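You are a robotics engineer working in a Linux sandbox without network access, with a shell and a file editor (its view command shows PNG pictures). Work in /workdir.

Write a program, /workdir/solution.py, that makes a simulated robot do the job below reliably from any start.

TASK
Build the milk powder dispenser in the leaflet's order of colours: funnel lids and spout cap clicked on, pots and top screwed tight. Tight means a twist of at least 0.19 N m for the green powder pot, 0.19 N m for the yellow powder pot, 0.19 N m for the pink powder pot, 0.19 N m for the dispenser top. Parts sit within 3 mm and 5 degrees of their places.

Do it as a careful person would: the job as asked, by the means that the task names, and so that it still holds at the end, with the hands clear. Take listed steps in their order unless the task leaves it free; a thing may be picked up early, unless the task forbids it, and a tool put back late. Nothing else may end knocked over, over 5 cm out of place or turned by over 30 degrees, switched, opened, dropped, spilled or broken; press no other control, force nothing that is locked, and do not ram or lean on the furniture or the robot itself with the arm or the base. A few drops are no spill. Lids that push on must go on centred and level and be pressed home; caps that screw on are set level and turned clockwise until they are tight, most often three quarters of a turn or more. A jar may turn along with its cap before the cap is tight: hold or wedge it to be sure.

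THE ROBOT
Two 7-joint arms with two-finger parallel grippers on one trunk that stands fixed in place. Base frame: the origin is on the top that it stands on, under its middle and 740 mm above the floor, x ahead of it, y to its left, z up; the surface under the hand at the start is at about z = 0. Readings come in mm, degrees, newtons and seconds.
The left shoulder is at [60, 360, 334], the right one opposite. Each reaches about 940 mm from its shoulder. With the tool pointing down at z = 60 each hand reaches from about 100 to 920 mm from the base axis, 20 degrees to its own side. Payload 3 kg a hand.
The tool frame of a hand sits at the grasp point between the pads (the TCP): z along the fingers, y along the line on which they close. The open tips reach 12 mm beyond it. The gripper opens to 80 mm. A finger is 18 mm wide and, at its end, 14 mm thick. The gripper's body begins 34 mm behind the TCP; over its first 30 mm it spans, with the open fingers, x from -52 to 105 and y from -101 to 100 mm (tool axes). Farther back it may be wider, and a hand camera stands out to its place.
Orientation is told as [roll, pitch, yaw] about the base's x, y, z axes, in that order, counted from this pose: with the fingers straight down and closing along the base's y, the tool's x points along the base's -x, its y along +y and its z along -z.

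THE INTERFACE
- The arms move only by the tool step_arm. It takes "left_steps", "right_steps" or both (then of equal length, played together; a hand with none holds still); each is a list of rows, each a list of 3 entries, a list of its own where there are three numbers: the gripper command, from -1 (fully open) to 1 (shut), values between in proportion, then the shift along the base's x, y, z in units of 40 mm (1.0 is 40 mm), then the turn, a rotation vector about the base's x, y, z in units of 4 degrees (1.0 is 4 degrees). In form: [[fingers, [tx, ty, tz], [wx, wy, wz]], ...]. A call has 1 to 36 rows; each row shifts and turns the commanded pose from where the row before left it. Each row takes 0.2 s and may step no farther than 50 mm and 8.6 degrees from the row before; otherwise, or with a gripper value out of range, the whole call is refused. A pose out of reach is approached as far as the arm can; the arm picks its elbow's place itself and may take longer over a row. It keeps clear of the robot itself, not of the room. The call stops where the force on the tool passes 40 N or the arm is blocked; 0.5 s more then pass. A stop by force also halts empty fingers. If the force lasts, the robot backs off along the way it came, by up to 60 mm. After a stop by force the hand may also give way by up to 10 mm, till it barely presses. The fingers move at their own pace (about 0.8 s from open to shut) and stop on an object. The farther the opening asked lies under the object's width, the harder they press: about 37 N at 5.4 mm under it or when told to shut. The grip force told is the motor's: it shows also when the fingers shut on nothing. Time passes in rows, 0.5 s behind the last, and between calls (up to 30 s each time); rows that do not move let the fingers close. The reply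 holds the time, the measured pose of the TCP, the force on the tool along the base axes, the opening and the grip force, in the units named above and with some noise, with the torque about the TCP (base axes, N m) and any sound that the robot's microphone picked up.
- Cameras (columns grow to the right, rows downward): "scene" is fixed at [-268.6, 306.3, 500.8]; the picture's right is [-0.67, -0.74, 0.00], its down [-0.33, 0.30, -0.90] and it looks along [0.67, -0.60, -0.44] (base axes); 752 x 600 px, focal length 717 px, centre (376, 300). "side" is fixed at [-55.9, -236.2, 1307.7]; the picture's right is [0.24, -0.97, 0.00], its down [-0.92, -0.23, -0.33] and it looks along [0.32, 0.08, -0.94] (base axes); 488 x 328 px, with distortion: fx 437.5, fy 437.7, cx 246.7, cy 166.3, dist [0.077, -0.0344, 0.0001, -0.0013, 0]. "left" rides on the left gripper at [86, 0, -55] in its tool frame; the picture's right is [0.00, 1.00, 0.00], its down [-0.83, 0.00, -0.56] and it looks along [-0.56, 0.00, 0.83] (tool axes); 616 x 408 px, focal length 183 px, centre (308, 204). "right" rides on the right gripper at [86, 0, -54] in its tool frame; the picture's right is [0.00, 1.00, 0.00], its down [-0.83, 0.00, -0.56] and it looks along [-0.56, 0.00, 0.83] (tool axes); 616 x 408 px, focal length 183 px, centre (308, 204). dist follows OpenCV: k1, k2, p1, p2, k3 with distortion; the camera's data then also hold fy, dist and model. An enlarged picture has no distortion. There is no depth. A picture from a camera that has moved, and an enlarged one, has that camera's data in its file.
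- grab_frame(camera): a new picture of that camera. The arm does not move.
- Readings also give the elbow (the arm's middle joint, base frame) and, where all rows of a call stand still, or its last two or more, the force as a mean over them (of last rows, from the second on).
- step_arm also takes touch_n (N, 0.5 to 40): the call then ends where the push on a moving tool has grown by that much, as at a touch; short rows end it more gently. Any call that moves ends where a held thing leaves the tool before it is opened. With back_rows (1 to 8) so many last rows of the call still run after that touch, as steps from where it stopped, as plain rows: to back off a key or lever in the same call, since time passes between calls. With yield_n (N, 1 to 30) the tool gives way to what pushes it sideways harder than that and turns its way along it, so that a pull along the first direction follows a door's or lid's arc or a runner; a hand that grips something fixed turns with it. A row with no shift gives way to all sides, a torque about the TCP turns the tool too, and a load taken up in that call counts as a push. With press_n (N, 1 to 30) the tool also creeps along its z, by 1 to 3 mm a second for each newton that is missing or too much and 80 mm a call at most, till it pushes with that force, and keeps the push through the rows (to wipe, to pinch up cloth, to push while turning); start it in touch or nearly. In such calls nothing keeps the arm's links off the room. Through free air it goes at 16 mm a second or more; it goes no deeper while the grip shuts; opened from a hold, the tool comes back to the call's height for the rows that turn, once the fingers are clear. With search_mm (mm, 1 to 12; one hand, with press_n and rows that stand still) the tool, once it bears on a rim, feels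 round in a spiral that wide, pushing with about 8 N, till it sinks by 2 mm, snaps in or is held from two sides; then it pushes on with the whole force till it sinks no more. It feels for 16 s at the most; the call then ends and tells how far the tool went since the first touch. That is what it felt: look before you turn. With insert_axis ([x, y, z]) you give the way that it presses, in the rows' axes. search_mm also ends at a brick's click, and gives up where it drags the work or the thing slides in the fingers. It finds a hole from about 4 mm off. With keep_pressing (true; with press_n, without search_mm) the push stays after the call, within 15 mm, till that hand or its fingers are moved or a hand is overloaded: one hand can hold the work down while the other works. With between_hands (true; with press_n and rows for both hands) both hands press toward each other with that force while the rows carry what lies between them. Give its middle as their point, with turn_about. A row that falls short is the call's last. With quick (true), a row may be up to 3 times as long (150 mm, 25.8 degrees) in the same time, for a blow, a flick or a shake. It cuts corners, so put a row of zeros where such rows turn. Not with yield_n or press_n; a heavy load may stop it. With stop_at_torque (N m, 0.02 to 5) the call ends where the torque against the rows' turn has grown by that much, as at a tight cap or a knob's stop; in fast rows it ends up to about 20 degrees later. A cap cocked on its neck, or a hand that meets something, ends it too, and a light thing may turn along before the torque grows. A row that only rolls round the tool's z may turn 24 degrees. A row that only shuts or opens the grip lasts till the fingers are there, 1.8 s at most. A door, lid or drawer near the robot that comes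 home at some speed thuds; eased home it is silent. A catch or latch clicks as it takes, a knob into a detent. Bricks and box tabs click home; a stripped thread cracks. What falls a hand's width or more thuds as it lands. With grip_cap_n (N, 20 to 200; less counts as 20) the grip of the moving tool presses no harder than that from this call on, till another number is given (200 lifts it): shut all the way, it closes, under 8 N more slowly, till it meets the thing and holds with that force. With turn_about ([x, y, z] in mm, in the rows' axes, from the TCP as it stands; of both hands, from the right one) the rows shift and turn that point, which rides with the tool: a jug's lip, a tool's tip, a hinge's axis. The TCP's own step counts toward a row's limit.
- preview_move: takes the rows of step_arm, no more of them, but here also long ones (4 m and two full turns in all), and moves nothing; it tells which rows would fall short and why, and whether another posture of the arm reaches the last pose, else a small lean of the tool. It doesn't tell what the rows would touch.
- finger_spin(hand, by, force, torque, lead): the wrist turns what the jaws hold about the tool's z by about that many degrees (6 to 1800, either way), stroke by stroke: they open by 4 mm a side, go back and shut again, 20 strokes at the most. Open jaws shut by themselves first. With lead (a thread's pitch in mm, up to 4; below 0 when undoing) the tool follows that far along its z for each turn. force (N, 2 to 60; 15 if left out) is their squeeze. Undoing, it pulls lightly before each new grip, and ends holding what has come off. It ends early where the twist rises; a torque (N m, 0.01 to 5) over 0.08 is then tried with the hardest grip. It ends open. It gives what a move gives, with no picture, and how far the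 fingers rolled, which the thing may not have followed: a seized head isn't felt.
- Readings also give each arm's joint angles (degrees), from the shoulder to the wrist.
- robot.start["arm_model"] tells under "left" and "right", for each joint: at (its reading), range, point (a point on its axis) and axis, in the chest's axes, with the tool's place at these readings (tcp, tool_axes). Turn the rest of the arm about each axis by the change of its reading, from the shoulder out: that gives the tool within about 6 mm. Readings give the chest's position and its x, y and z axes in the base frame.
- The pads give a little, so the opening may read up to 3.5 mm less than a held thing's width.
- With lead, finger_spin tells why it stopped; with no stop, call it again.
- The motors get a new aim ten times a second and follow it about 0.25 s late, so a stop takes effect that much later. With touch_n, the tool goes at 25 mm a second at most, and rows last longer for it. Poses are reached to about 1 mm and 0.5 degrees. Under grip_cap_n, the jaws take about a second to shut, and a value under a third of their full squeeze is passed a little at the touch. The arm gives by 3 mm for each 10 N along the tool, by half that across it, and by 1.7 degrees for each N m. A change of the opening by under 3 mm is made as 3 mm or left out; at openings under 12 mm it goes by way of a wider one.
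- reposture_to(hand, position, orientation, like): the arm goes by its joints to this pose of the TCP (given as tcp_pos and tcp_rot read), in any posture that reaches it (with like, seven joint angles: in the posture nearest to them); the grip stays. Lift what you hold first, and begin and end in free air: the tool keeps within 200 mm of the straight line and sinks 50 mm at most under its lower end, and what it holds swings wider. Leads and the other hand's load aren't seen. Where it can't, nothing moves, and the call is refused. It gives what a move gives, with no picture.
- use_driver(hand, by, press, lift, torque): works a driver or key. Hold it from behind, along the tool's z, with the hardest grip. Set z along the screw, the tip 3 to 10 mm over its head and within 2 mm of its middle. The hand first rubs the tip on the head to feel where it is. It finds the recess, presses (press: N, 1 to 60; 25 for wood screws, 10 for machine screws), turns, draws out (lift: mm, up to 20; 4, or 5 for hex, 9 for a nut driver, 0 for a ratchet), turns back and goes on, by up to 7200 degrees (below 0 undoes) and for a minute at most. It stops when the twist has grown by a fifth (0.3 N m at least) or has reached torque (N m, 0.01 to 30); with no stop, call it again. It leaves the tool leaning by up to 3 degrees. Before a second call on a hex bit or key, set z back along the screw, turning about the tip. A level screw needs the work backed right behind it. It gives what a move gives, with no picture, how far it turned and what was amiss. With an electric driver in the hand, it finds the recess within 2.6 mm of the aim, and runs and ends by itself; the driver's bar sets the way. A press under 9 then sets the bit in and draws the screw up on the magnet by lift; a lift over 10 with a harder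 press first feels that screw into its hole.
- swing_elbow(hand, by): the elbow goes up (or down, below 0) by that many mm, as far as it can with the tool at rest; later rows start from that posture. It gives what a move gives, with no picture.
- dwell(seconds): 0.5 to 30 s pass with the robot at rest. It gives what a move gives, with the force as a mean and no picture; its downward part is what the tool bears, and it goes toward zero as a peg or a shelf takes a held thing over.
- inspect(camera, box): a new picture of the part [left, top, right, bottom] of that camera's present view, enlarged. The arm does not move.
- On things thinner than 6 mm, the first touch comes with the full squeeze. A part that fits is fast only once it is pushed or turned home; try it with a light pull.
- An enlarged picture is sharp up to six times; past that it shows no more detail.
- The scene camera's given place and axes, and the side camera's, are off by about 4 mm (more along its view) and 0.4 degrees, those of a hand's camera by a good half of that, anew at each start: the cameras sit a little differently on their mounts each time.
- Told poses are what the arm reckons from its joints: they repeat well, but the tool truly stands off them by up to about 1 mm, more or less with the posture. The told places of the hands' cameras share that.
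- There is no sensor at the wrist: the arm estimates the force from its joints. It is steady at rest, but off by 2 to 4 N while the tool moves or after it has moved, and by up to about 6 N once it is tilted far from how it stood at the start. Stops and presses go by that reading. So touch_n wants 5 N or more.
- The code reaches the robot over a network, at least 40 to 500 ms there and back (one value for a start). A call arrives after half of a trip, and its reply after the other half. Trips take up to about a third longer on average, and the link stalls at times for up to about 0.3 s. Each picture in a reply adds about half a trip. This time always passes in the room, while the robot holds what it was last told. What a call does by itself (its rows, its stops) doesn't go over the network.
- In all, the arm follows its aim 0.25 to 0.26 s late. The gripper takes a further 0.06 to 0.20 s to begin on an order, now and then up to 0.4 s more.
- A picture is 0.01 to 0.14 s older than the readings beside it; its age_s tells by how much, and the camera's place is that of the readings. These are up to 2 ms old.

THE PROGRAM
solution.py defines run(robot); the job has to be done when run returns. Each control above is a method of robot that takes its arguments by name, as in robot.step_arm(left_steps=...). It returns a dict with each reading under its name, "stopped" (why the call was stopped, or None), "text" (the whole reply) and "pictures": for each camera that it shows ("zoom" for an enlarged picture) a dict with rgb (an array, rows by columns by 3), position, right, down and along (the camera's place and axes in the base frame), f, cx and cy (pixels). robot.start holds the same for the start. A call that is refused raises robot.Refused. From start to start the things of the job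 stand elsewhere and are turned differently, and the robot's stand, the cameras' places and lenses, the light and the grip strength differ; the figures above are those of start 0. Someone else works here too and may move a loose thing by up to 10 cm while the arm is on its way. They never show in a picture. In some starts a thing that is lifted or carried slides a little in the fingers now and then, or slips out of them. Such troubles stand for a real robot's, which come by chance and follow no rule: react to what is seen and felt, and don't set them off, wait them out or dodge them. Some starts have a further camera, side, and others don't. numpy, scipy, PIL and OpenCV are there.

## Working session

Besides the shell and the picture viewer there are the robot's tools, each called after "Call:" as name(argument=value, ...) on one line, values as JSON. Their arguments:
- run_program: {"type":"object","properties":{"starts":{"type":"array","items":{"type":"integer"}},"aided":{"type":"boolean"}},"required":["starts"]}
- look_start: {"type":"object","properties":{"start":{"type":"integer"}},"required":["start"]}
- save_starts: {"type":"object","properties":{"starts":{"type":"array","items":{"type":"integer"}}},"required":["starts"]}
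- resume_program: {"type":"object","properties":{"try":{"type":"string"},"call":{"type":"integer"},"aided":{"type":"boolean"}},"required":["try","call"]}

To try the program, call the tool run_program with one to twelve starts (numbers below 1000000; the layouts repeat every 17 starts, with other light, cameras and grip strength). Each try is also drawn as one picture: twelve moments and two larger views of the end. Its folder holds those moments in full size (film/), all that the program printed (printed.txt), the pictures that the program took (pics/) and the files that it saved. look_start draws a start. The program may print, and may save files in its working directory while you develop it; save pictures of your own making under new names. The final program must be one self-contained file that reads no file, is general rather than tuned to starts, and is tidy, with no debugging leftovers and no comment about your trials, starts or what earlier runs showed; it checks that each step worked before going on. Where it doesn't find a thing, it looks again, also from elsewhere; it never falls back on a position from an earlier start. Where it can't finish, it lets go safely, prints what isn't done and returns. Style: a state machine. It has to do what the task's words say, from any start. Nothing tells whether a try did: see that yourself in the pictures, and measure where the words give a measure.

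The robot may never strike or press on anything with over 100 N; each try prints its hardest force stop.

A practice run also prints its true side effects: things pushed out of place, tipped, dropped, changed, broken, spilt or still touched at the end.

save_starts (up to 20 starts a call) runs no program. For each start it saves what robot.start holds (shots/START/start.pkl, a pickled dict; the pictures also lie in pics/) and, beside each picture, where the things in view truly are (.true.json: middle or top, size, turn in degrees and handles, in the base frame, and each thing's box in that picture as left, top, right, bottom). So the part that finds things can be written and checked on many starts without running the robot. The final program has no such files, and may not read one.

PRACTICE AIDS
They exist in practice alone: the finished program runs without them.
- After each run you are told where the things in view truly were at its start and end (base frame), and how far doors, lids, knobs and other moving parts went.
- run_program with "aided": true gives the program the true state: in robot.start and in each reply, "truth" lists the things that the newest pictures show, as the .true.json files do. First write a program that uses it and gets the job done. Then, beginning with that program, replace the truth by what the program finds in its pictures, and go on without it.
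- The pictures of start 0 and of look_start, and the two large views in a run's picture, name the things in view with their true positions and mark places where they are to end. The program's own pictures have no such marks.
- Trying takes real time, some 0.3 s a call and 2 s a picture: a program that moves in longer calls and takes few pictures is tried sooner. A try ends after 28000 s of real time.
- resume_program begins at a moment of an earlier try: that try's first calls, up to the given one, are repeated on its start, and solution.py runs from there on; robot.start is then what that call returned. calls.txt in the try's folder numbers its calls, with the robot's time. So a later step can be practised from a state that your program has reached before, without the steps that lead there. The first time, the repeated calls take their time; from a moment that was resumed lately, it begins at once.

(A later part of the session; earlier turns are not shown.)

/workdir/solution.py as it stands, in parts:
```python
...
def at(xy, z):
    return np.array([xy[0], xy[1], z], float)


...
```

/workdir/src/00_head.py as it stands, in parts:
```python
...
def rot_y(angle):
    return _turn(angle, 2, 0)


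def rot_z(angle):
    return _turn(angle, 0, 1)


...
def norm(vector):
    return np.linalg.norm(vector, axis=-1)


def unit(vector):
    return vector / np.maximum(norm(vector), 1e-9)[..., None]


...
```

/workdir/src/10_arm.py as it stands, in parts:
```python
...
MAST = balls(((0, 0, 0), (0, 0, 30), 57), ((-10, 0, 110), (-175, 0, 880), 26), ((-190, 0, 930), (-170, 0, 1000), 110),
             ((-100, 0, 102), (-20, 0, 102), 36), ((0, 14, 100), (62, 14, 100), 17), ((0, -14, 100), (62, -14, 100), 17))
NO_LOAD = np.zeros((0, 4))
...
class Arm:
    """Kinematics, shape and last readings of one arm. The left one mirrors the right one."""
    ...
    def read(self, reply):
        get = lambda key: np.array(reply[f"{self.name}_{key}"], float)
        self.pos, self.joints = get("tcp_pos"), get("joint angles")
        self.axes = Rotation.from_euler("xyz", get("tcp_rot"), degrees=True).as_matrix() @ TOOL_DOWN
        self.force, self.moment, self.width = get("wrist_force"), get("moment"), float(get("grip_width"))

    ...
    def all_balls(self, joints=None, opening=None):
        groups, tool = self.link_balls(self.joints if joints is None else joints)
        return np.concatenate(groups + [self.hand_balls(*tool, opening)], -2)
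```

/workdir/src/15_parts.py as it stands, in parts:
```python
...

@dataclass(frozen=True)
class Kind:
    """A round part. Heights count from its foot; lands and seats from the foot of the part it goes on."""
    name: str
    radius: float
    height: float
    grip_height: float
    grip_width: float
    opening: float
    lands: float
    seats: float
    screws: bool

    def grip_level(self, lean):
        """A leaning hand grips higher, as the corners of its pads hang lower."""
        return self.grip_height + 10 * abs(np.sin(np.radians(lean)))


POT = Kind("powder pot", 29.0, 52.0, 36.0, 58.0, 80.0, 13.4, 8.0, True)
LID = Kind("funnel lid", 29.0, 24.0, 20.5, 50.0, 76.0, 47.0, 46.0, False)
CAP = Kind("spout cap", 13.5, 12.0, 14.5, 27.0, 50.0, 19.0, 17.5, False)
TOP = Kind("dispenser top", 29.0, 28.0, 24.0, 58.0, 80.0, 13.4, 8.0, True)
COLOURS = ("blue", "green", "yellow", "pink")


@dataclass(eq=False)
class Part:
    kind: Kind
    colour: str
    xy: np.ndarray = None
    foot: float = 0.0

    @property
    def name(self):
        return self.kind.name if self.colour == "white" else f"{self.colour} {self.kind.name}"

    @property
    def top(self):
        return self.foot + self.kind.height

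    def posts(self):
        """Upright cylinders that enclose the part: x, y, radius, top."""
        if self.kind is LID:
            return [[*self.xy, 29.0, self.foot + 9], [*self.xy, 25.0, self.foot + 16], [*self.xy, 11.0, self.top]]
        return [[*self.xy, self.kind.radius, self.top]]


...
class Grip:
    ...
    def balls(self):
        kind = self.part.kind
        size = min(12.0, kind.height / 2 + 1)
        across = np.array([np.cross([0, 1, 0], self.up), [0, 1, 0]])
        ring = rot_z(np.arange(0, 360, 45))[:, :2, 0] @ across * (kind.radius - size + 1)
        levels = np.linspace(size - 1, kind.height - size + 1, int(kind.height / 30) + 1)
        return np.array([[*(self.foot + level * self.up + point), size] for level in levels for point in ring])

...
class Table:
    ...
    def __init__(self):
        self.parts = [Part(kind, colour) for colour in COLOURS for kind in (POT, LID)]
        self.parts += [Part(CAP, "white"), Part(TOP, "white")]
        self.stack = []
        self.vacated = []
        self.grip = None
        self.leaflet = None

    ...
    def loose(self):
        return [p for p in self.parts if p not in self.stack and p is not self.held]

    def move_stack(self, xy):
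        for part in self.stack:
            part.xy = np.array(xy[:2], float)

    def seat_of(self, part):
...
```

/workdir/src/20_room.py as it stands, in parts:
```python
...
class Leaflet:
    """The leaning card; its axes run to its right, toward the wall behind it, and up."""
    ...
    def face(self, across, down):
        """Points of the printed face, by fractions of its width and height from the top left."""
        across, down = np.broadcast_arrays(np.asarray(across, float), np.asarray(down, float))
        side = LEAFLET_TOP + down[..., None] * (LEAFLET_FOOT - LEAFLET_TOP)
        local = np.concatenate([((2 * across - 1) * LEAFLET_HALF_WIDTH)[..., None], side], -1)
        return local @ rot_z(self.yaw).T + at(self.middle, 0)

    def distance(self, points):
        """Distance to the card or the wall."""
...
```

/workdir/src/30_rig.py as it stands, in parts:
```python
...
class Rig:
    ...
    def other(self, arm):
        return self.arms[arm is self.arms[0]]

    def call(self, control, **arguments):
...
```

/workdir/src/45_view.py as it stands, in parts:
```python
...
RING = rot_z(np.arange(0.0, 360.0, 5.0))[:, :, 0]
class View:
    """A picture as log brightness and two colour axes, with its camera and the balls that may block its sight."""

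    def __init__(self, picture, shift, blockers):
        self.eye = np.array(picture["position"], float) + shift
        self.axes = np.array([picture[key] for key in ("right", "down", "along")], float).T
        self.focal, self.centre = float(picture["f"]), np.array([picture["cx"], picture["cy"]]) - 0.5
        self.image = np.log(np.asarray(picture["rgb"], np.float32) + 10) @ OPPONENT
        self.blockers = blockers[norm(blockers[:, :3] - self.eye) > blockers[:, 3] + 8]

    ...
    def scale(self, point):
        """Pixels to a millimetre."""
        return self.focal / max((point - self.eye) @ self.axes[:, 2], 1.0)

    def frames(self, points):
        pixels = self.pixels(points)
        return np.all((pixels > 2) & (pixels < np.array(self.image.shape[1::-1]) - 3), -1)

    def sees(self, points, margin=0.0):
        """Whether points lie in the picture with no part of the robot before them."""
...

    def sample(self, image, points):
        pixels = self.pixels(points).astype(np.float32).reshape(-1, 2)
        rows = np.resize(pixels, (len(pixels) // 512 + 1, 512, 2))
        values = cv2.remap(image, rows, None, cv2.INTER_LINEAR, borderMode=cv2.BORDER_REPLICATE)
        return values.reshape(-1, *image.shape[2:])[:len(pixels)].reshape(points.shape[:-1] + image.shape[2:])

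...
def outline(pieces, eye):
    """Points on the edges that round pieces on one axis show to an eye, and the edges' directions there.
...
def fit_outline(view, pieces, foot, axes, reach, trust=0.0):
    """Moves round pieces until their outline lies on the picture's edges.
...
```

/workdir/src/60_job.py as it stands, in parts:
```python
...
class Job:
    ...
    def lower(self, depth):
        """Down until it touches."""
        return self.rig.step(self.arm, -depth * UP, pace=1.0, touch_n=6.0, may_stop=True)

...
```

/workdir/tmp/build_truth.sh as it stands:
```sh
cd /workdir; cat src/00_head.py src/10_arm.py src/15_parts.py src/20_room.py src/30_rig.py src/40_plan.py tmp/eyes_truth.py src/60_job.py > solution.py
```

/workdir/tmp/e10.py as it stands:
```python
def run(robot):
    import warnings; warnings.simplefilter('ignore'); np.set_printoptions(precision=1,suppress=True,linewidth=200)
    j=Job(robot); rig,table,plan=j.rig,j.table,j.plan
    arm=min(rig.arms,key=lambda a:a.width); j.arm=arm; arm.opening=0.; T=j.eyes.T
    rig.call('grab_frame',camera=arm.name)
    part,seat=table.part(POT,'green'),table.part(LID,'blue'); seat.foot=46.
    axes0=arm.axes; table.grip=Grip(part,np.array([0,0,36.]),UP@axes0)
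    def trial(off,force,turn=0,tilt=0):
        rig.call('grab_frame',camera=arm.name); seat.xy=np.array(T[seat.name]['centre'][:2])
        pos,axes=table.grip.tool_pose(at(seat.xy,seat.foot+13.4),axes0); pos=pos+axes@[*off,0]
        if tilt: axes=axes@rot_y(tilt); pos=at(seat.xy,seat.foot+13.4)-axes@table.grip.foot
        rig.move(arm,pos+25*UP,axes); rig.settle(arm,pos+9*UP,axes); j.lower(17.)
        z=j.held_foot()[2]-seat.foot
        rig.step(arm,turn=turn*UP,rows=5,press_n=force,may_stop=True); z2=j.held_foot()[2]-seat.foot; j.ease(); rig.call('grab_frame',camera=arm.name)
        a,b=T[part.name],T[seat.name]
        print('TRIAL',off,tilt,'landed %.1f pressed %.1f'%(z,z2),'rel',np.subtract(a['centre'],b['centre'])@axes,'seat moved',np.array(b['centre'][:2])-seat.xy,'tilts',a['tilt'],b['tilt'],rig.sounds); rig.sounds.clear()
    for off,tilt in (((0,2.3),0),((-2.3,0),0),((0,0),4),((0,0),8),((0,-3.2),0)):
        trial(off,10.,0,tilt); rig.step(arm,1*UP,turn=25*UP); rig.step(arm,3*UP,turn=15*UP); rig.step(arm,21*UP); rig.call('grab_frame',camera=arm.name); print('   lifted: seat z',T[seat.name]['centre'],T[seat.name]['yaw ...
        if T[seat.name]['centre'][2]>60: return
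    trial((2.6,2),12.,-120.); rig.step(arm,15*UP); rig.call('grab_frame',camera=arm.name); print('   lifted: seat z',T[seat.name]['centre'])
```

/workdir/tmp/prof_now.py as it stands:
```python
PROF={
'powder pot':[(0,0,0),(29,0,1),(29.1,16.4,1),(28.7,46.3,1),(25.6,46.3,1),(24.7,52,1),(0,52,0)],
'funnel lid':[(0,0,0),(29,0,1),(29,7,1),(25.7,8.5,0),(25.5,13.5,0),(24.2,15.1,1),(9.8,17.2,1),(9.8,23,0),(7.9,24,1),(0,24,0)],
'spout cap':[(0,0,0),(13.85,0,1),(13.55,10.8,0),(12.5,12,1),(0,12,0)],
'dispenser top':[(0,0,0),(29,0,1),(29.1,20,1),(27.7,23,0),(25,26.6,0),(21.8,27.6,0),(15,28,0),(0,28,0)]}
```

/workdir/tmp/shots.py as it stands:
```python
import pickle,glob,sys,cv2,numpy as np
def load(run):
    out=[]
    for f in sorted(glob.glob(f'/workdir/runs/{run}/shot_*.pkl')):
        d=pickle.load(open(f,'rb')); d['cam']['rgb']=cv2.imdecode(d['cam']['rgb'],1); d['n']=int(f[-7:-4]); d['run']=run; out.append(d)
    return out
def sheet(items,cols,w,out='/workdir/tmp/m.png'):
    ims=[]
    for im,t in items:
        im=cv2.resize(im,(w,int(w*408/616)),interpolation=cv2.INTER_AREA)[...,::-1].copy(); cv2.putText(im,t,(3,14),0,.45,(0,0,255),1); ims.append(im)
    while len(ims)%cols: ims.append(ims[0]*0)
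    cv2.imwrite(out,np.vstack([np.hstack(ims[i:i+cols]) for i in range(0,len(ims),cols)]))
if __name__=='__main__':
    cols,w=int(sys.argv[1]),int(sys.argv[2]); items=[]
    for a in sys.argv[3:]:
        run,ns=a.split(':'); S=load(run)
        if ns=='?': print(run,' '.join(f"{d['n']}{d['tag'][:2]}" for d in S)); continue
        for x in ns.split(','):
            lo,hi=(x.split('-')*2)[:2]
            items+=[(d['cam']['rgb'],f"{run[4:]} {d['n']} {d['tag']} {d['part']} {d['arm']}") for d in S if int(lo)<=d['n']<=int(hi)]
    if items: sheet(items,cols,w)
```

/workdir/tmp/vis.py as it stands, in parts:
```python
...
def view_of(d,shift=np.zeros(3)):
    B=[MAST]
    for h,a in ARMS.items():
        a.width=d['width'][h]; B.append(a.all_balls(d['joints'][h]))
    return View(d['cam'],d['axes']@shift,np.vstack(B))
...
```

```bash
cd /workdir && cat > tmp/colstat.py <<'E'
import sys; sys.path.insert(0,'tmp')
from vis import *
import json
np.set_printoptions(precision=2,suppress=True,linewidth=200)
rows={}
def stat(v,T):
    for n,t in T.items():
        if 'leaf' in n: continue
        c=np.array(t['centre'],float); r=t['size'][0]/2; h=t['size'][2]
        inside=c+0.65*r*RING[::6]; ring=at(c,0)+(r+16)*RING[::4]
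        if not v.sees(inside).all() or v.sees(ring).mean()<.8: continue
        d=np.median(v.sample(v.image,inside),0)-np.median(v.sample(v.image,ring),0)
        rows.setdefault(n,[]).append([d[0],np.hypot(d[1],d[2]),np.degrees(np.arctan2(d[2],d[1])),*np.median(v.sample(v.image,ring),0)])
for i in range(17):
    st=pickle.load(open(f'shots/{i}/start.pkl','rb')); T={}
    for f in glob.glob(f'/workdir/shots/{i}/pics/*.true.json'):
        for t in json.load(open(f))['things']: T[t['name']]=t
    A=[Arm(h,st) for h in('left','right')]; B=np.vstack([MAST]+[a.all_balls() for a in A])
    for a in A: stat(View(st['pictures'][a.name],np.zeros(3),B),T)
for run in ('011_start1','011_start12','011_start5','011_start0'):
    for d in load(run):
        if d['tag'] in('survey','hover'): stat(view_of(d),{n:t for n,t in d['truth'].items() if n not in d['stack']})
for n,r in sorted(rows.items()):
    r=np.array(r); print(n,len(r)); 
    for k,name in enumerate(('dL','sat','hue','gL','g1','g2')): print('    ',name,np.percentile(r[:,k],[0,5,50,95,100]),end='')
    print()
E
OPENBLAS_NUM_THREADS=1 python3 tmp/colstat.py
```

```text
blue funnel lid 21
     dL [0.02 0.05 0.16 0.23 0.27]     sat [0.45 0.46 0.55 0.61 0.62]     hue [-124.06 -123.86 -122.4  -119.23 -118.66]     gL [4.08 4.13 4.43 4.55 4.55]     g1 [-0.02 -0.02  0.01  0.03  0.05]     g2 [-0.01 -0.    0.03  0.09  0.09]
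blue powder pot 33
     dL [-0.15 -0.1   0.14  0.31  0.34]     sat [0.27 0.27 0.31 0.34 0.38]     hue [-118.79 -118.03 -116.75 -115.14 -114.42]     gL [4.18 4.2  4.49 4.66 4.7 ]     g1 [-0.06 -0.03  0.01  0.03  0.05]     g2 [-0.1  -0.03  0.04  0.09  0.1 ]
dispenser top 31
     dL [0.19 0.42 0.63 0.7  0.72]     sat [0.03 0.04 0.05 0.06 0.07]     hue [59.93 61.92 69.77 75.14 77.55]     gL [4.02 4.08 4.41 4.65 4.77]     g1 [-0.18 -0.02  0.02  0.04  0.04]     g2 [-0.    0.    0.05  0.09  0.17]
green funnel lid 40
     dL [-0.08 -0.01  0.07  0.13  0.19]     sat [0.32 0.33 0.43 0.46 0.47]     hue [134.21 134.78 136.04 137.87 138.96]     gL [4.04 4.11 4.49 4.67 4.8 ]     g1 [-0.02 -0.02  0.01  0.04  0.05]     g2 [-0.02 -0.    0.04  0.09  0.11]
green powder pot 51
     dL [-0.37 -0.22 -0.    0.18  0.34]     sat [0.24 0.25 0.28 0.32 0.33]     hue [130.58 131.84 134.13 137.7  140.57]     gL [4.17 4.28 4.49 4.66 4.72]     g1 [-0.05 -0.03  0.    0.03  0.05]     g2 [-0.08 -0.01  0.04  0.1   0.11]
pink funnel lid 46
     dL [0.14 0.17 0.32 0.38 0.48]     sat [0.35 0.36 0.42 0.45 0.45]     hue [11.34 11.78 12.77 13.92 16.39]     gL [4.13 4.3  4.51 4.71 4.78]     g1 [-0.05 -0.02  0.01  0.04  0.05]     g2 [-0.1  -0.01  0.04  0.09  0.1 ]
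pink powder pot 41
     dL [-0.08 -0.04  0.19  0.35  0.45]     sat [0.27 0.29 0.32 0.36 0.38]     hue [15.51 16.01 18.25 20.87 21.64]     gL [3.94 4.18 4.41 4.64 4.66]     g1 [-0.04 -0.01  0.02  0.05  0.06]     g2 [-0.08 -0.01  0.04  0.11  0.12]
spout cap 32
     dL [-0.27  0.16  0.6   0.67  0.73]     sat [0.03 0.03 0.05 0.07 0.08]     hue [59.11 60.81 67.56 73.25 77.41]     gL [3.93 4.05 4.34 4.72 4.81]     g1 [-0.04 -0.02  0.01  0.04  0.04]     g2 [-0.08 -0.    0.05  0.09  0.09]
yellow funnel lid 30
     dL [-0.    0.07  0.22  0.3   0.34]     sat [0.51 0.62 0.82 0.99 1.03]     hue [78.71 80.5  82.   83.12 83.28]     gL [4.23 4.29 4.48 4.68 4.73]     g1 [-0.02 -0.01  0.01  0.03  0.04]     g2 [-0.    0.    0.03  0.1   0.1 ]
yellow powder pot 13
     dL [-0.11  0.05  0.28  0.37  0.37]     sat [0.44 0.45 0.47 0.53 0.57]     hue [77.93 78.33 79.22 79.96 80.06]     gL [4.1  4.13 4.24 4.52 4.53]     g1 [-0.01 -0.01  0.02  0.03  0.04]     g2 [0.02 0.03 0.06 0.1  0.1 ]
```

```bash
cd /workdir && python3 - <<'E'
import re
p='src/15_parts.py'; s=open(p).read()
a=s.index('@dataclass(frozen=True)'); b=s.index('@dataclass(eq=False)')
s=s[:a]+'''@dataclass(frozen=True)
class Kind:
    """A round part. Heights count from its foot; lands and seats from the foot of the part it goes on.

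    The profile lists radius, height and whether that corner shows as a line."""
    name: str
    radius: float
    height: float
    grip_height: float
    grip_width: float
    opening: float
    lands: float
    seats: float
    screws: bool
    profile: tuple

    def grip_level(self, lean):
        """A leaning hand grips higher, as the corners of its pads hang lower."""
        return self.grip_height + (10 if self.screws or self is CAP else 4) * abs(np.sin(np.radians(lean)))


POT = Kind("powder pot", 29.0, 52.0, 36.0, 57.0, 80.0, 13.4, 8.0, True,
           ((0, 0, 0), (29, 0, 1), (29.1, 16.4, 1), (28.7, 46.3, 1), (25.6, 46.3, 1), (24.7, 52, 1), (0, 52, 0)))
LID = Kind("funnel lid", 29.0, 24.0, 30.5, 18.5, 44.0, 47.0, 46.0, False,
           ((0, 0, 0), (29, 0, 1), (29, 7, 1), (25.7, 8.5, 0), (25.5, 13.5, 0), (24.2, 15.1, 1), (9.8, 17.2, 1),
            (9.8, 23, 0), (7.9, 24, 1), (0, 24, 0)))
CAP = Kind("spout cap", 13.5, 12.0, 14.5, 26.0, 50.0, 20.0, 17.5, False,
           ((0, 0, 0), (13.85, 0, 1), (13.55, 10.8, 0), (12.5, 12, 1), (0, 12, 0)))
TOP = Kind("dispenser top", 29.0, 28.0, 24.0, 57.0, 80.0, 13.4, 8.0, True,
           ((0, 0, 0), (29, 0, 1), (29.1, 20, 1), (27.7, 23, 0), (25, 26.6, 0), (21.8, 27.6, 0), (15, 28, 0), (0, 28, 0)))
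HUES = {"blue": -119.0, "green": 135.0, "yellow": 80.0, "pink": 15.0}


'''+s[b:]
s=s.replace('for colour in COLOURS','for colour in HUES')
s=s.replace('''    def posts(self):
        """Upright''','''    @property
    def middle(self):
        return at(self.xy, self.foot + self.kind.height / 2)

    def posts(self):
        """Upright''')
s=s.replace('''    def move_stack(self, xy):
        for part in self.stack:
            part.xy = np.array(xy[:2], float)
''','''    def lost(self):
        return [p for p in self.parts if p.xy is None and p is not self.held]

    def pile(self, part):
        """What stands on one axis with this part."""
        return self.stack if part in self.stack else [part]

    def place(self, part, point):
        """Notes where a part stands, and with it all of its pile; None if that is not known."""
        for member in self.pile(part):
            member.xy = None if point is None else np.array(point[:2], float)
''')
open(p,'w').write(s)

p='src/45_view.py'; s=open(p).read()
s=s.replace('''    def __init__(self, picture, shift, blockers):
        self.eye = np.array(picture["position"], float) + shift
''','''    def __init__(self, picture, eye, blockers):
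        self.eye = eye
''')
s=s.replace('''    def sample(self, image, points):''','''    def open_pixels(self):
        """A picture that is one where nothing of the robot is in the way."""
        rows, columns = self.image.shape[:2]
        pixels = np.stack(np.meshgrid(np.arange(4, columns, 8), np.arange(4, rows, 8)), -1)
        rays = np.dstack([(pixels - self.centre) / self.focal, np.ones(pixels.shape[:2])]) @ self.axes.T
        return cv2.resize(self.sees(self.eye + 2000 * rays).astype(np.float32), (columns, rows))

    def sample(self, image, points):''')
open(p,'w').write(s)
E
cat > src/50_eyes.py <<'E'


# ------------------------------------------------------------------- finding

GOOD_FIT = 0.3
REACH = 900.0


def colour_match(contrast, colour):
    """From 0 to 1: how well a contrast against a grey ground is that of this colour."""
    chroma = contrast[..., 1] + 1j * contrast[..., 2]
    if colour == "white":
        return np.clip(contrast[..., 0] / 0.3, 0, 1) * np.clip(2 - np.abs(chroma) / 0.1, 0, 1)
    chroma = chroma * np.exp(-1j * np.radians(HUES[colour]))
    return np.clip((chroma.real - 2 * np.abs(chroma.imag)) / 0.18, 0, 1)


def likeness(view, part, spots):
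    """From 0 to 1: how much of the part's colour shows where it would be if it stood at these spots."""
    kind = part.kind
    middles = np.c_[spots, np.full(len(spots), part.foot + kind.height / 2)][:, None]
    ground = np.median(view.sample(view.image, middles + (kind.radius + 8 + 0.4 * kind.height) * RING[::5]), 1)
    body = view.sample(view.image, middles + kind.radius * np.vstack([0.8 * RING[::9], 0.55 * RING[4::18]]))
    return colour_match(body - ground[:, None], part.colour).mean(-1)


def find_leaflet(views):
    """The pose of the card whose edges show best, with a mark from 0 to 1."""
    def border(margin):
        along, down = np.linspace(0.04, 0.96, 8), np.linspace(0.1, 0.95, 5)
        across = np.r_[along, along[::2], 0 * down + margin / 420, 0 * down + 1 - margin / 420]
        down = np.r_[0 * along + 1 - margin / 300, 0 * along[::2] + margin / 300, down, down]
        return Leaflet(np.zeros(2), 0.0).face(across, down)

    def marks(poses, margin):
        inner, outer = (border(m) @ np.swapaxes(rot_z(poses[:, 2]), 1, 2) + poses[:, None] * [1, 1, 0] for m in (margin, -margin))
        total, count = 0.0, 0.0
        for view, (light, clear) in zip(views, images):
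            shown = view.sample(clear, inner) * view.sample(clear, outer)
            step = np.tanh((view.sample(light, inner) - view.sample(light, outer)) / 0.2)
            total, count = total + (shown * step).sum(-1), count + shown.sum(-1)
        return total / (0.5 * count + 8 * len(views))

    images = [(cv2.GaussianBlur(view.image[..., 0], (0, 0), 0.8), view.open_pixels()) for view in views]
    poses = np.stack(np.meshgrid(np.arange(150.0, REACH, 16), np.arange(-600.0, 600, 16), np.arange(-170.0, -9, 4)), -1).reshape(-1, 3)
    behind = (unit(poses[:, :2]) * rot_z(poses[:, 2])[:, :2, 1]).sum(-1)
    poses = poses[(behind > 0.3) & (norm(poses[:, :2]) > 300) & (norm(poses[:, :2]) < REACH)]
    coarse = np.concatenate([marks(poses[i:i + 5000], 14.0) for i in range(0, len(poses), 5000)])
    nudges = np.stack(np.meshgrid(*[np.linspace(-1, 1, 7)] * 3), -1).reshape(-1, 3) * [12, 12, 3]
    poses = poses[np.argsort(-coarse)[:30]]
    for size, margin in ((1.0, 6.0), (0.35, 4.0)):
        poses = (poses[:, None] + size * nudges).reshape(-1, 3)
        fine = marks(poses, margin)
        poses = poses[np.argsort(-fine)[:10]]
    return Leaflet(poses[0, :2], poses[0, 2]), fine.max()


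def read_order(view, leaflet):
    """The order of colours in the leaflet's first eight cells, or None where it is not clear."""
    shares = np.zeros((4, len(HUES)))
    for cell in range(8):
        across, down = np.meshgrid(cell % 4 + np.linspace(0.1, 0.9, 24), cell // 4 + np.linspace(0.05, 0.7, 20))
        points = leaflet.face(across / 4, 0.12 + 0.29 * down).reshape(-1, 3)
        seen, colours = view.sees(points), view.sample(view.image, points)
        if seen.mean() > 0.7:
            contrast = colours[seen] - np.median(colours[seen], 0)
            shares[cell // 2] += [colour_match(contrast, colour).mean() for colour in HUES]
    order = shares.argmax(1)
    ranked = np.sort(shares, 1)
    if len(set(order)) < 4 or np.any(ranked[:, -1] < 1.5 * ranked[:, -2] + 0.01):
        return None
    return [list(HUES)[i] for i in order]


class Eyes:
    """Finds and measures things with the hands' cameras."""

    def __init__(self, rig, table):
        self.rig, self.table = rig, table
        self.lens, self.mount = {}, {}
        for arm in rig.arms:
            picture = rig.robot.start["pictures"][arm.name]
            self.mount[arm] = (np.array(picture["position"]) - arm.pos) @ arm.axes
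            self.lens[arm] = View(picture, self.mount[arm], NO_LOAD)
            self.lens[arm].axes = arm.axes.T @ self.lens[arm].axes
        self.bias = np.zeros(4)

    def view(self, arm, point=None, size=50.0, loaded=True):
        """A new picture; with a point, enlarged so as to show that far around it."""
        if point is None:
            picture = self.rig.call("grab_frame", camera=arm.name)["pictures"][arm.name]
        else:
            lens, local = self.lens[arm], (point - arm.pos) @ arm.axes
            whole = np.array(lens.image.shape[1::-1]) / 2
            stretch = norm(local - lens.eye) * lens.scale(local) / lens.focal
            half = whole * np.clip(size * lens.scale(local) * stretch / whole[1], 1 / 6, 1)
            middle = np.clip(lens.pixels(local), half, 2 * whole - half)
            picture = self.rig.call("inspect", camera=arm.name, box=[*map(float, np.r_[middle - half, middle + half])])["pictures"]["zoom"]
        own = arm.all_balls()
        own = own if loaded else own[:len(own) - len(arm.load)]
        blockers = np.vstack([MAST, own, self.rig.other(arm).all_balls()])
        return View(picture, arm.pos + arm.axes @ self.mount[arm], blockers)

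    def _fit(self, view, part, xy, reach, depth=0.0):
        pieces = [(p.kind.profile, p.foot) for p in self.table.pile(part)][-3:]
        fit = fit_outline(view, pieces, at(xy, 0), np.eye(3), (reach, reach, depth, 0))
        fit.quality *= min(1.0, 1.5 * likeness(view, part, fit.foot[None, :2])[0])
        return fit

    def _in_sight(self, view, part, spots):
        """Whether the part would show at these spots, past the robot, the leaflet and the stack."""
        middles = np.c_[spots, np.full(len(spots), part.foot + part.kind.height / 2)]
        sight = middles[:, None] + np.linspace(0, 0.9, 30)[:, None] * (view.eye - middles)[:, None]
        shown = view.sees(middles[:, None] + 0.8 * part.kind.radius * RING[::18]).all(-1)
        shown &= self.table.leaflet.distance(sight).min(-1) > 12
        for x, y, radius, top in self.table.posts(self.table.loose() + self.table.pile(part)):
            shown &= ~((norm(sight[..., :2] - [x, y]) < radius + part.kind.radius - 6) & (sight[..., 2] < top + 20)).any(-1)
        return shown

    def _candidates(self, view, part):
        """Places that show the part's colour and that no known part accounts for, best first."""
        spots = np.stack(np.meshgrid(np.arange(-300.0, REACH, 6), np.arange(-REACH, REACH, 6)), -1).reshape(-1, 2)
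        spots = spots[(norm(spots) < REACH) & view.frames(np.c_[spots, np.full(len(spots), part.foot)])]
        if part.xy is not None:
            spots = spots[norm(spots - part.xy) < 130]
        for x, y, radius, _ in self.table.posts():
            spots = spots[norm(spots - [x, y]) > radius + part.kind.radius - 10]
        marks = likeness(view, part, spots) if len(spots) else np.zeros(0)
        spots = spots[np.argsort(-marks)[:min((marks > 0.6).sum(), 600)]]
        spots = spots[self._in_sight(view, part, spots)]
        while len(spots):
            near = norm(spots - spots[0]) < 1.6 * part.kind.radius
            yield spots[near][:12].mean(0)
            spots = spots[~near]

    def scan(self, arm):
        """Checks the known places in one wide picture, and takes a close look at colours that show elsewhere."""
        table, view = self.table, self.view(arm)
        parts = [p for p in table.stack if p.kind is not CAP][-1:] + table.loose()
        unsure = []
        for part in parts:
            if part.xy is None or not self._in_sight(view, part, part.xy[None])[0]:
                unsure.append(part)
            elif likeness(view, part, part.xy + 5 * RING[::18, :2]).max() < 0.35:
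                table.place(part, None)
                unsure.append(part)
            elif norm(part.middle - view.eye) < 280 and part not in table.stack:
                fit = self._fit(view, part, part.xy, 7.0)
                if fit.quality > GOOD_FIT:
                    table.place(part, fit.foot)
        for part in unsure:
            for xy in islice(self._candidates(view, part), 3):
                close = self.view(arm, at(xy, part.foot + part.kind.height / 2), 70.0)
                rivals = [p for p in parts if p.colour == part.colour]
                fits = [self._fit(close, p, xy, 16.0) for p in rivals]
                best = int(np.argmax([fit.quality for fit in fits]))
                self.note("candidate", part, xy, [(p.name, round(f.quality, 2)) for p, f in zip(rivals, fits)])
                if fits[best].quality > GOOD_FIT and rivals[best] in unsure:
                    table.place(rivals[best], fits[best].foot)
                    if rivals[best] is part:
                        break

    def measure(self, arm, part):
        """Where the foot of the part's pile is seen, from near by; None if it is not there."""
        fit = self._fit(self.view(arm, part.middle, part.kind.radius + 24), part, part.xy, 9.0, 5.0)
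        self.note("measure", part, fit.foot, fit.quality)
        return fit.foot if fit.quality > GOOD_FIT else None

    def locate(self, arm, part):
        """Notes the part's exact place. Its apparent size and the table's known level both tell its distance."""
        foot = self.measure(arm, part)
        if foot is None:
            return False
        sight = at(foot, part.middle[2]) - arm.pos - arm.axes @ self.mount[arm]
        self.table.place(part, foot - 0.5 * sight * foot[2] / sight[2])
        return True

    def calibrate(self, arm, sightings):
        """Corrects the camera's place from one part's foot as seen with the hand in different turns."""
        rows = np.vstack([np.c_[np.eye(3)[:, :2], -axes] for _, axes in sightings])
        feet = np.concatenate([foot for foot, _ in sightings])
        solution = np.linalg.lstsq(rows, feet, rcond=None)[0]
        self.note("calibrate", arm.name, solution, rows @ solution - feet)
        if np.abs(rows @ solution - feet).max() > 1.5 or norm(solution[2:]) > 12:
            return False
        self.mount[arm] = self.mount[arm] + solution[2:]
        return True

    def in_hand(self, arm, fresh=False):
        """Notes how the held part sits now. What a fresh grip seems to be off by is taken as the camera's error."""
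        grip = self.table.grip
        kind = grip.part.kind
        foot, up = arm.pos + arm.axes @ grip.foot, arm.axes @ grip.up
        axes = np.c_[np.cross(arm.axes[:, 1], up), arm.axes[:, 1], up]
        view = self.view(arm, foot + up * kind.height / 2, kind.radius + 22, loaded=False)
        fit = fit_outline(view, [(kind.profile, 0.0)], foot, axes, (7, 1.3, 9, 12), trust=0.02)
        shift = (fit.foot - foot + (fit.up - up) * kind.height / 2) @ axes
        change = np.r_[shift, np.degrees(np.arcsin(fit.up @ axes[:, 0]))]
        self.note("in_hand", grip.part, change, fit.quality, fresh)
        if fit.quality < GOOD_FIT:
            return False
        if fresh:
            self.bias = np.clip(change, -IN_HAND_ERROR, IN_HAND_ERROR)
        change = change - self.bias
        if np.any(np.abs(change) > IN_HAND_NOISE):
            tipped = axes @ rot_y(change[3] if abs(change[3]) > IN_HAND_NOISE[3] else 0.0)[:, 2]
            foot = foot + axes @ (change[:3] * [1, 0, 1]) + (up - tipped) * kind.height / 2
            grip.foot, grip.up = (foot - arm.pos) @ arm.axes, tipped @ arm.axes
            arm.load = grip.balls()
        return True

    def note(self, *what):
        pass


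IN_HAND_ERROR = np.array([1.5, 1.5, 1.5, 3.0])
IN_HAND_NOISE = np.array([0.7, 9.0, 1.0, 2.0])
E
cat > tmp/vis.py <<'E'
import sys,pickle,time,warnings,json; sys.path.insert(0,'/workdir/tmp'); warnings.simplefilter('ignore')
from shots import *
for f in ('00_head','10_arm','15_parts','20_room','30_rig','40_plan','45_view','50_eyes'): exec(open(f'/workdir/src/{f}.py').read())
np.set_printoptions(precision=1,suppress=True,linewidth=200)
def kind(name): return [k for k in (POT,LID,CAP,TOP) if name.endswith(k.name)][0]
ST=pickle.load(open('/workdir/shots/0/start.pkl','rb')); ARMS={h:Arm(h,ST) for h in('left','right')}
def view_of(d,shift=np.zeros(3)):
    if 'blockers' in d: return View(d['cam'],d['eye'],d['blockers'])
    B=[MAST]
    for h,a in ARMS.items():
        a.width=d['width'][h]; B.append(a.all_balls(d['joints'][h]))
    return View(d['cam'],d['pos']+d['axes']@([85.7,0,-54.4]+shift),np.vstack(B))
def truth_of(i):
    T={}
    for f in glob.glob(f'/workdir/shots/{i}/pics/*.true.json'):
        for t in json.load(open(f))['things']: T[t['name']]=t
    return T
def draw(d,v,pieces,foot,up):
    z=up; x=unit(np.cross([0,1.,0.1],z)); R=np.c_[x,np.cross(z,x),z]
    P,T,rim=outline(pieces,(v.eye-foot)@R); W=foot+P@R.T; im=cv2.resize(np.clip(d['cam']['rgb']*1.5,0,255).astype(np.uint8),None,fx=2,fy=2)
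    for p,s,r in zip(v.pixels(W),v.sees(W),rim):
        cv2.circle(im,tuple(((p+.5)*2-.5).round().astype(int).tolist()),2 if s else 1,((255,0,0) if r else (255,255,0)) if s else (0,0,0),-1)
    return im
E
cat > tmp/t_leaf.py <<'E'
from vis import *
for run in ('011_start1','011_start12','011_start5','011_start0'):
    S=load(run)[:5]; V=[view_of(d) for d in S]; t=time.time(); L,m=find_leaflet(V[:2]); T=S[0]['truth']['dispenser leaflet']
    print(run,L.middle-T['centre'][:2],'%.1f'%(L.yaw-T['yaw']),'%.2f'%m,'%.1fs'%(time.time()-t),[read_order(v,L) for v in V])
for i in range(17):
    st=pickle.load(open(f'/workdir/shots/{i}/start.pkl','rb')); T=truth_of(i)['dispenser leaflet']
    A=[Arm(h,st) for h in('left','right')]; B=np.vstack([MAST]+[a.all_balls() for a in A])
    V=[View(st['pictures'][k],np.array(st['pictures'][k]['position']),B) for k in('left','right')]
    L,m=find_leaflet(V); print(i,L.middle-T['centre'][:2],'%.1f'%(L.yaw-T['yaw']),'%.2f'%m,[read_order(v,L) for v in V])
E
cd tmp; OPENBLAS_NUM_THREADS=1 python3 t_leaf.py
```

```text
011_start1 [-5.4 -2.4] -0.4 0.95 0.8s [['blue', 'green', 'yellow', 'pink'], ['blue', 'green', 'yellow', 'pink'], ['blue', 'green', 'yellow', 'pink'], None, ['blue', 'green', 'yellow', 'pink']]
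011_start12 [-3.4 -6. ] -0.6 1.05 0.8s [['blue', 'green', 'yellow', 'pink'], ['blue', 'green', 'yellow', 'pink'], ['blue', 'green', 'yellow', 'pink'], ['blue', 'green', 'yellow', 'pink'], None]
011_start5 [-5.6 -2.4] -0.3 0.84 0.8s [['blue', 'green', 'yellow', 'pink'], ['blue', 'green', 'yellow', 'pink'], ['blue', 'green', 'yellow', 'pink'], None, ['blue', 'green', 'yellow', 'pink']]
011_start0 [-2.8 -3.4] 0.0 0.92 0.8s [['blue', 'green', 'yellow', 'pink'], ['blue', 'green', 'yellow', 'pink'], ['blue', 'green', 'yellow', 'pink'], None, None]
0 [-0.2 -7.4] 0.6 0.57 [['blue', 'green', 'yellow', 'pink'], None]
1 [-5.2 -3.8] -0.3 0.68 [['blue', 'green', 'yellow', 'pink'], None]
2 [-4.8 -4. ] -0.3 0.67 [['blue', 'green', 'yellow', 'pink'], None]
3 [-6.2 -4.2] 0.3 0.87 [['blue', 'green', 'yellow', 'pink'], None]
4 [-5.   2.2] -0.0 0.97 [['blue', 'green', 'yellow', 'pink'], None]
5 [-4.2 -2.4] -0.3 0.71 [['blue', 'green', 'yellow', 'pink'], None]
6 [-5. -7.] 0.0 0.58 [['blue', 'green', 'yellow', 'pink'], None]
7 [-2.  -7.4] 0.7 0.65 [['blue', 'green', 'yellow', 'pink'], None]
8 [-7.2 -3. ] 0.4 0.84 [['blue', 'green', 'yellow', 'pink'], None]
9 [-1.8 -3. ] -0.4 0.71 [['blue', 'green', 'yellow', 'pink'], None]
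10 [-1.6 -5. ] -0.6 0.81 [['blue', 'green', 'yellow', 'pink'], None]
11 [-3.  -3.6] 0.3 0.70 [['blue', 'green', 'yellow', 'pink'], None]
12 [-3.4 -7.2] -0.0 0.62 [None, None]
13 [-7.2 -6.8] -0.3 0.55 [['blue', 'green', 'yellow', 'pink'], None]
14 [-1.  -6.6] 0.6 0.59 [['blue', 'green', 'yellow', 'pink'], None]
15 [-5.6  1. ] 0.0 0.79 [['blue', 'green', 'yellow', 'pink'], ['blue', 'green', 'yellow', 'pink']]
16 [-3. -6.] 0.4 0.62 [['blue', 'green', 'yellow', 'pink'], None]
```

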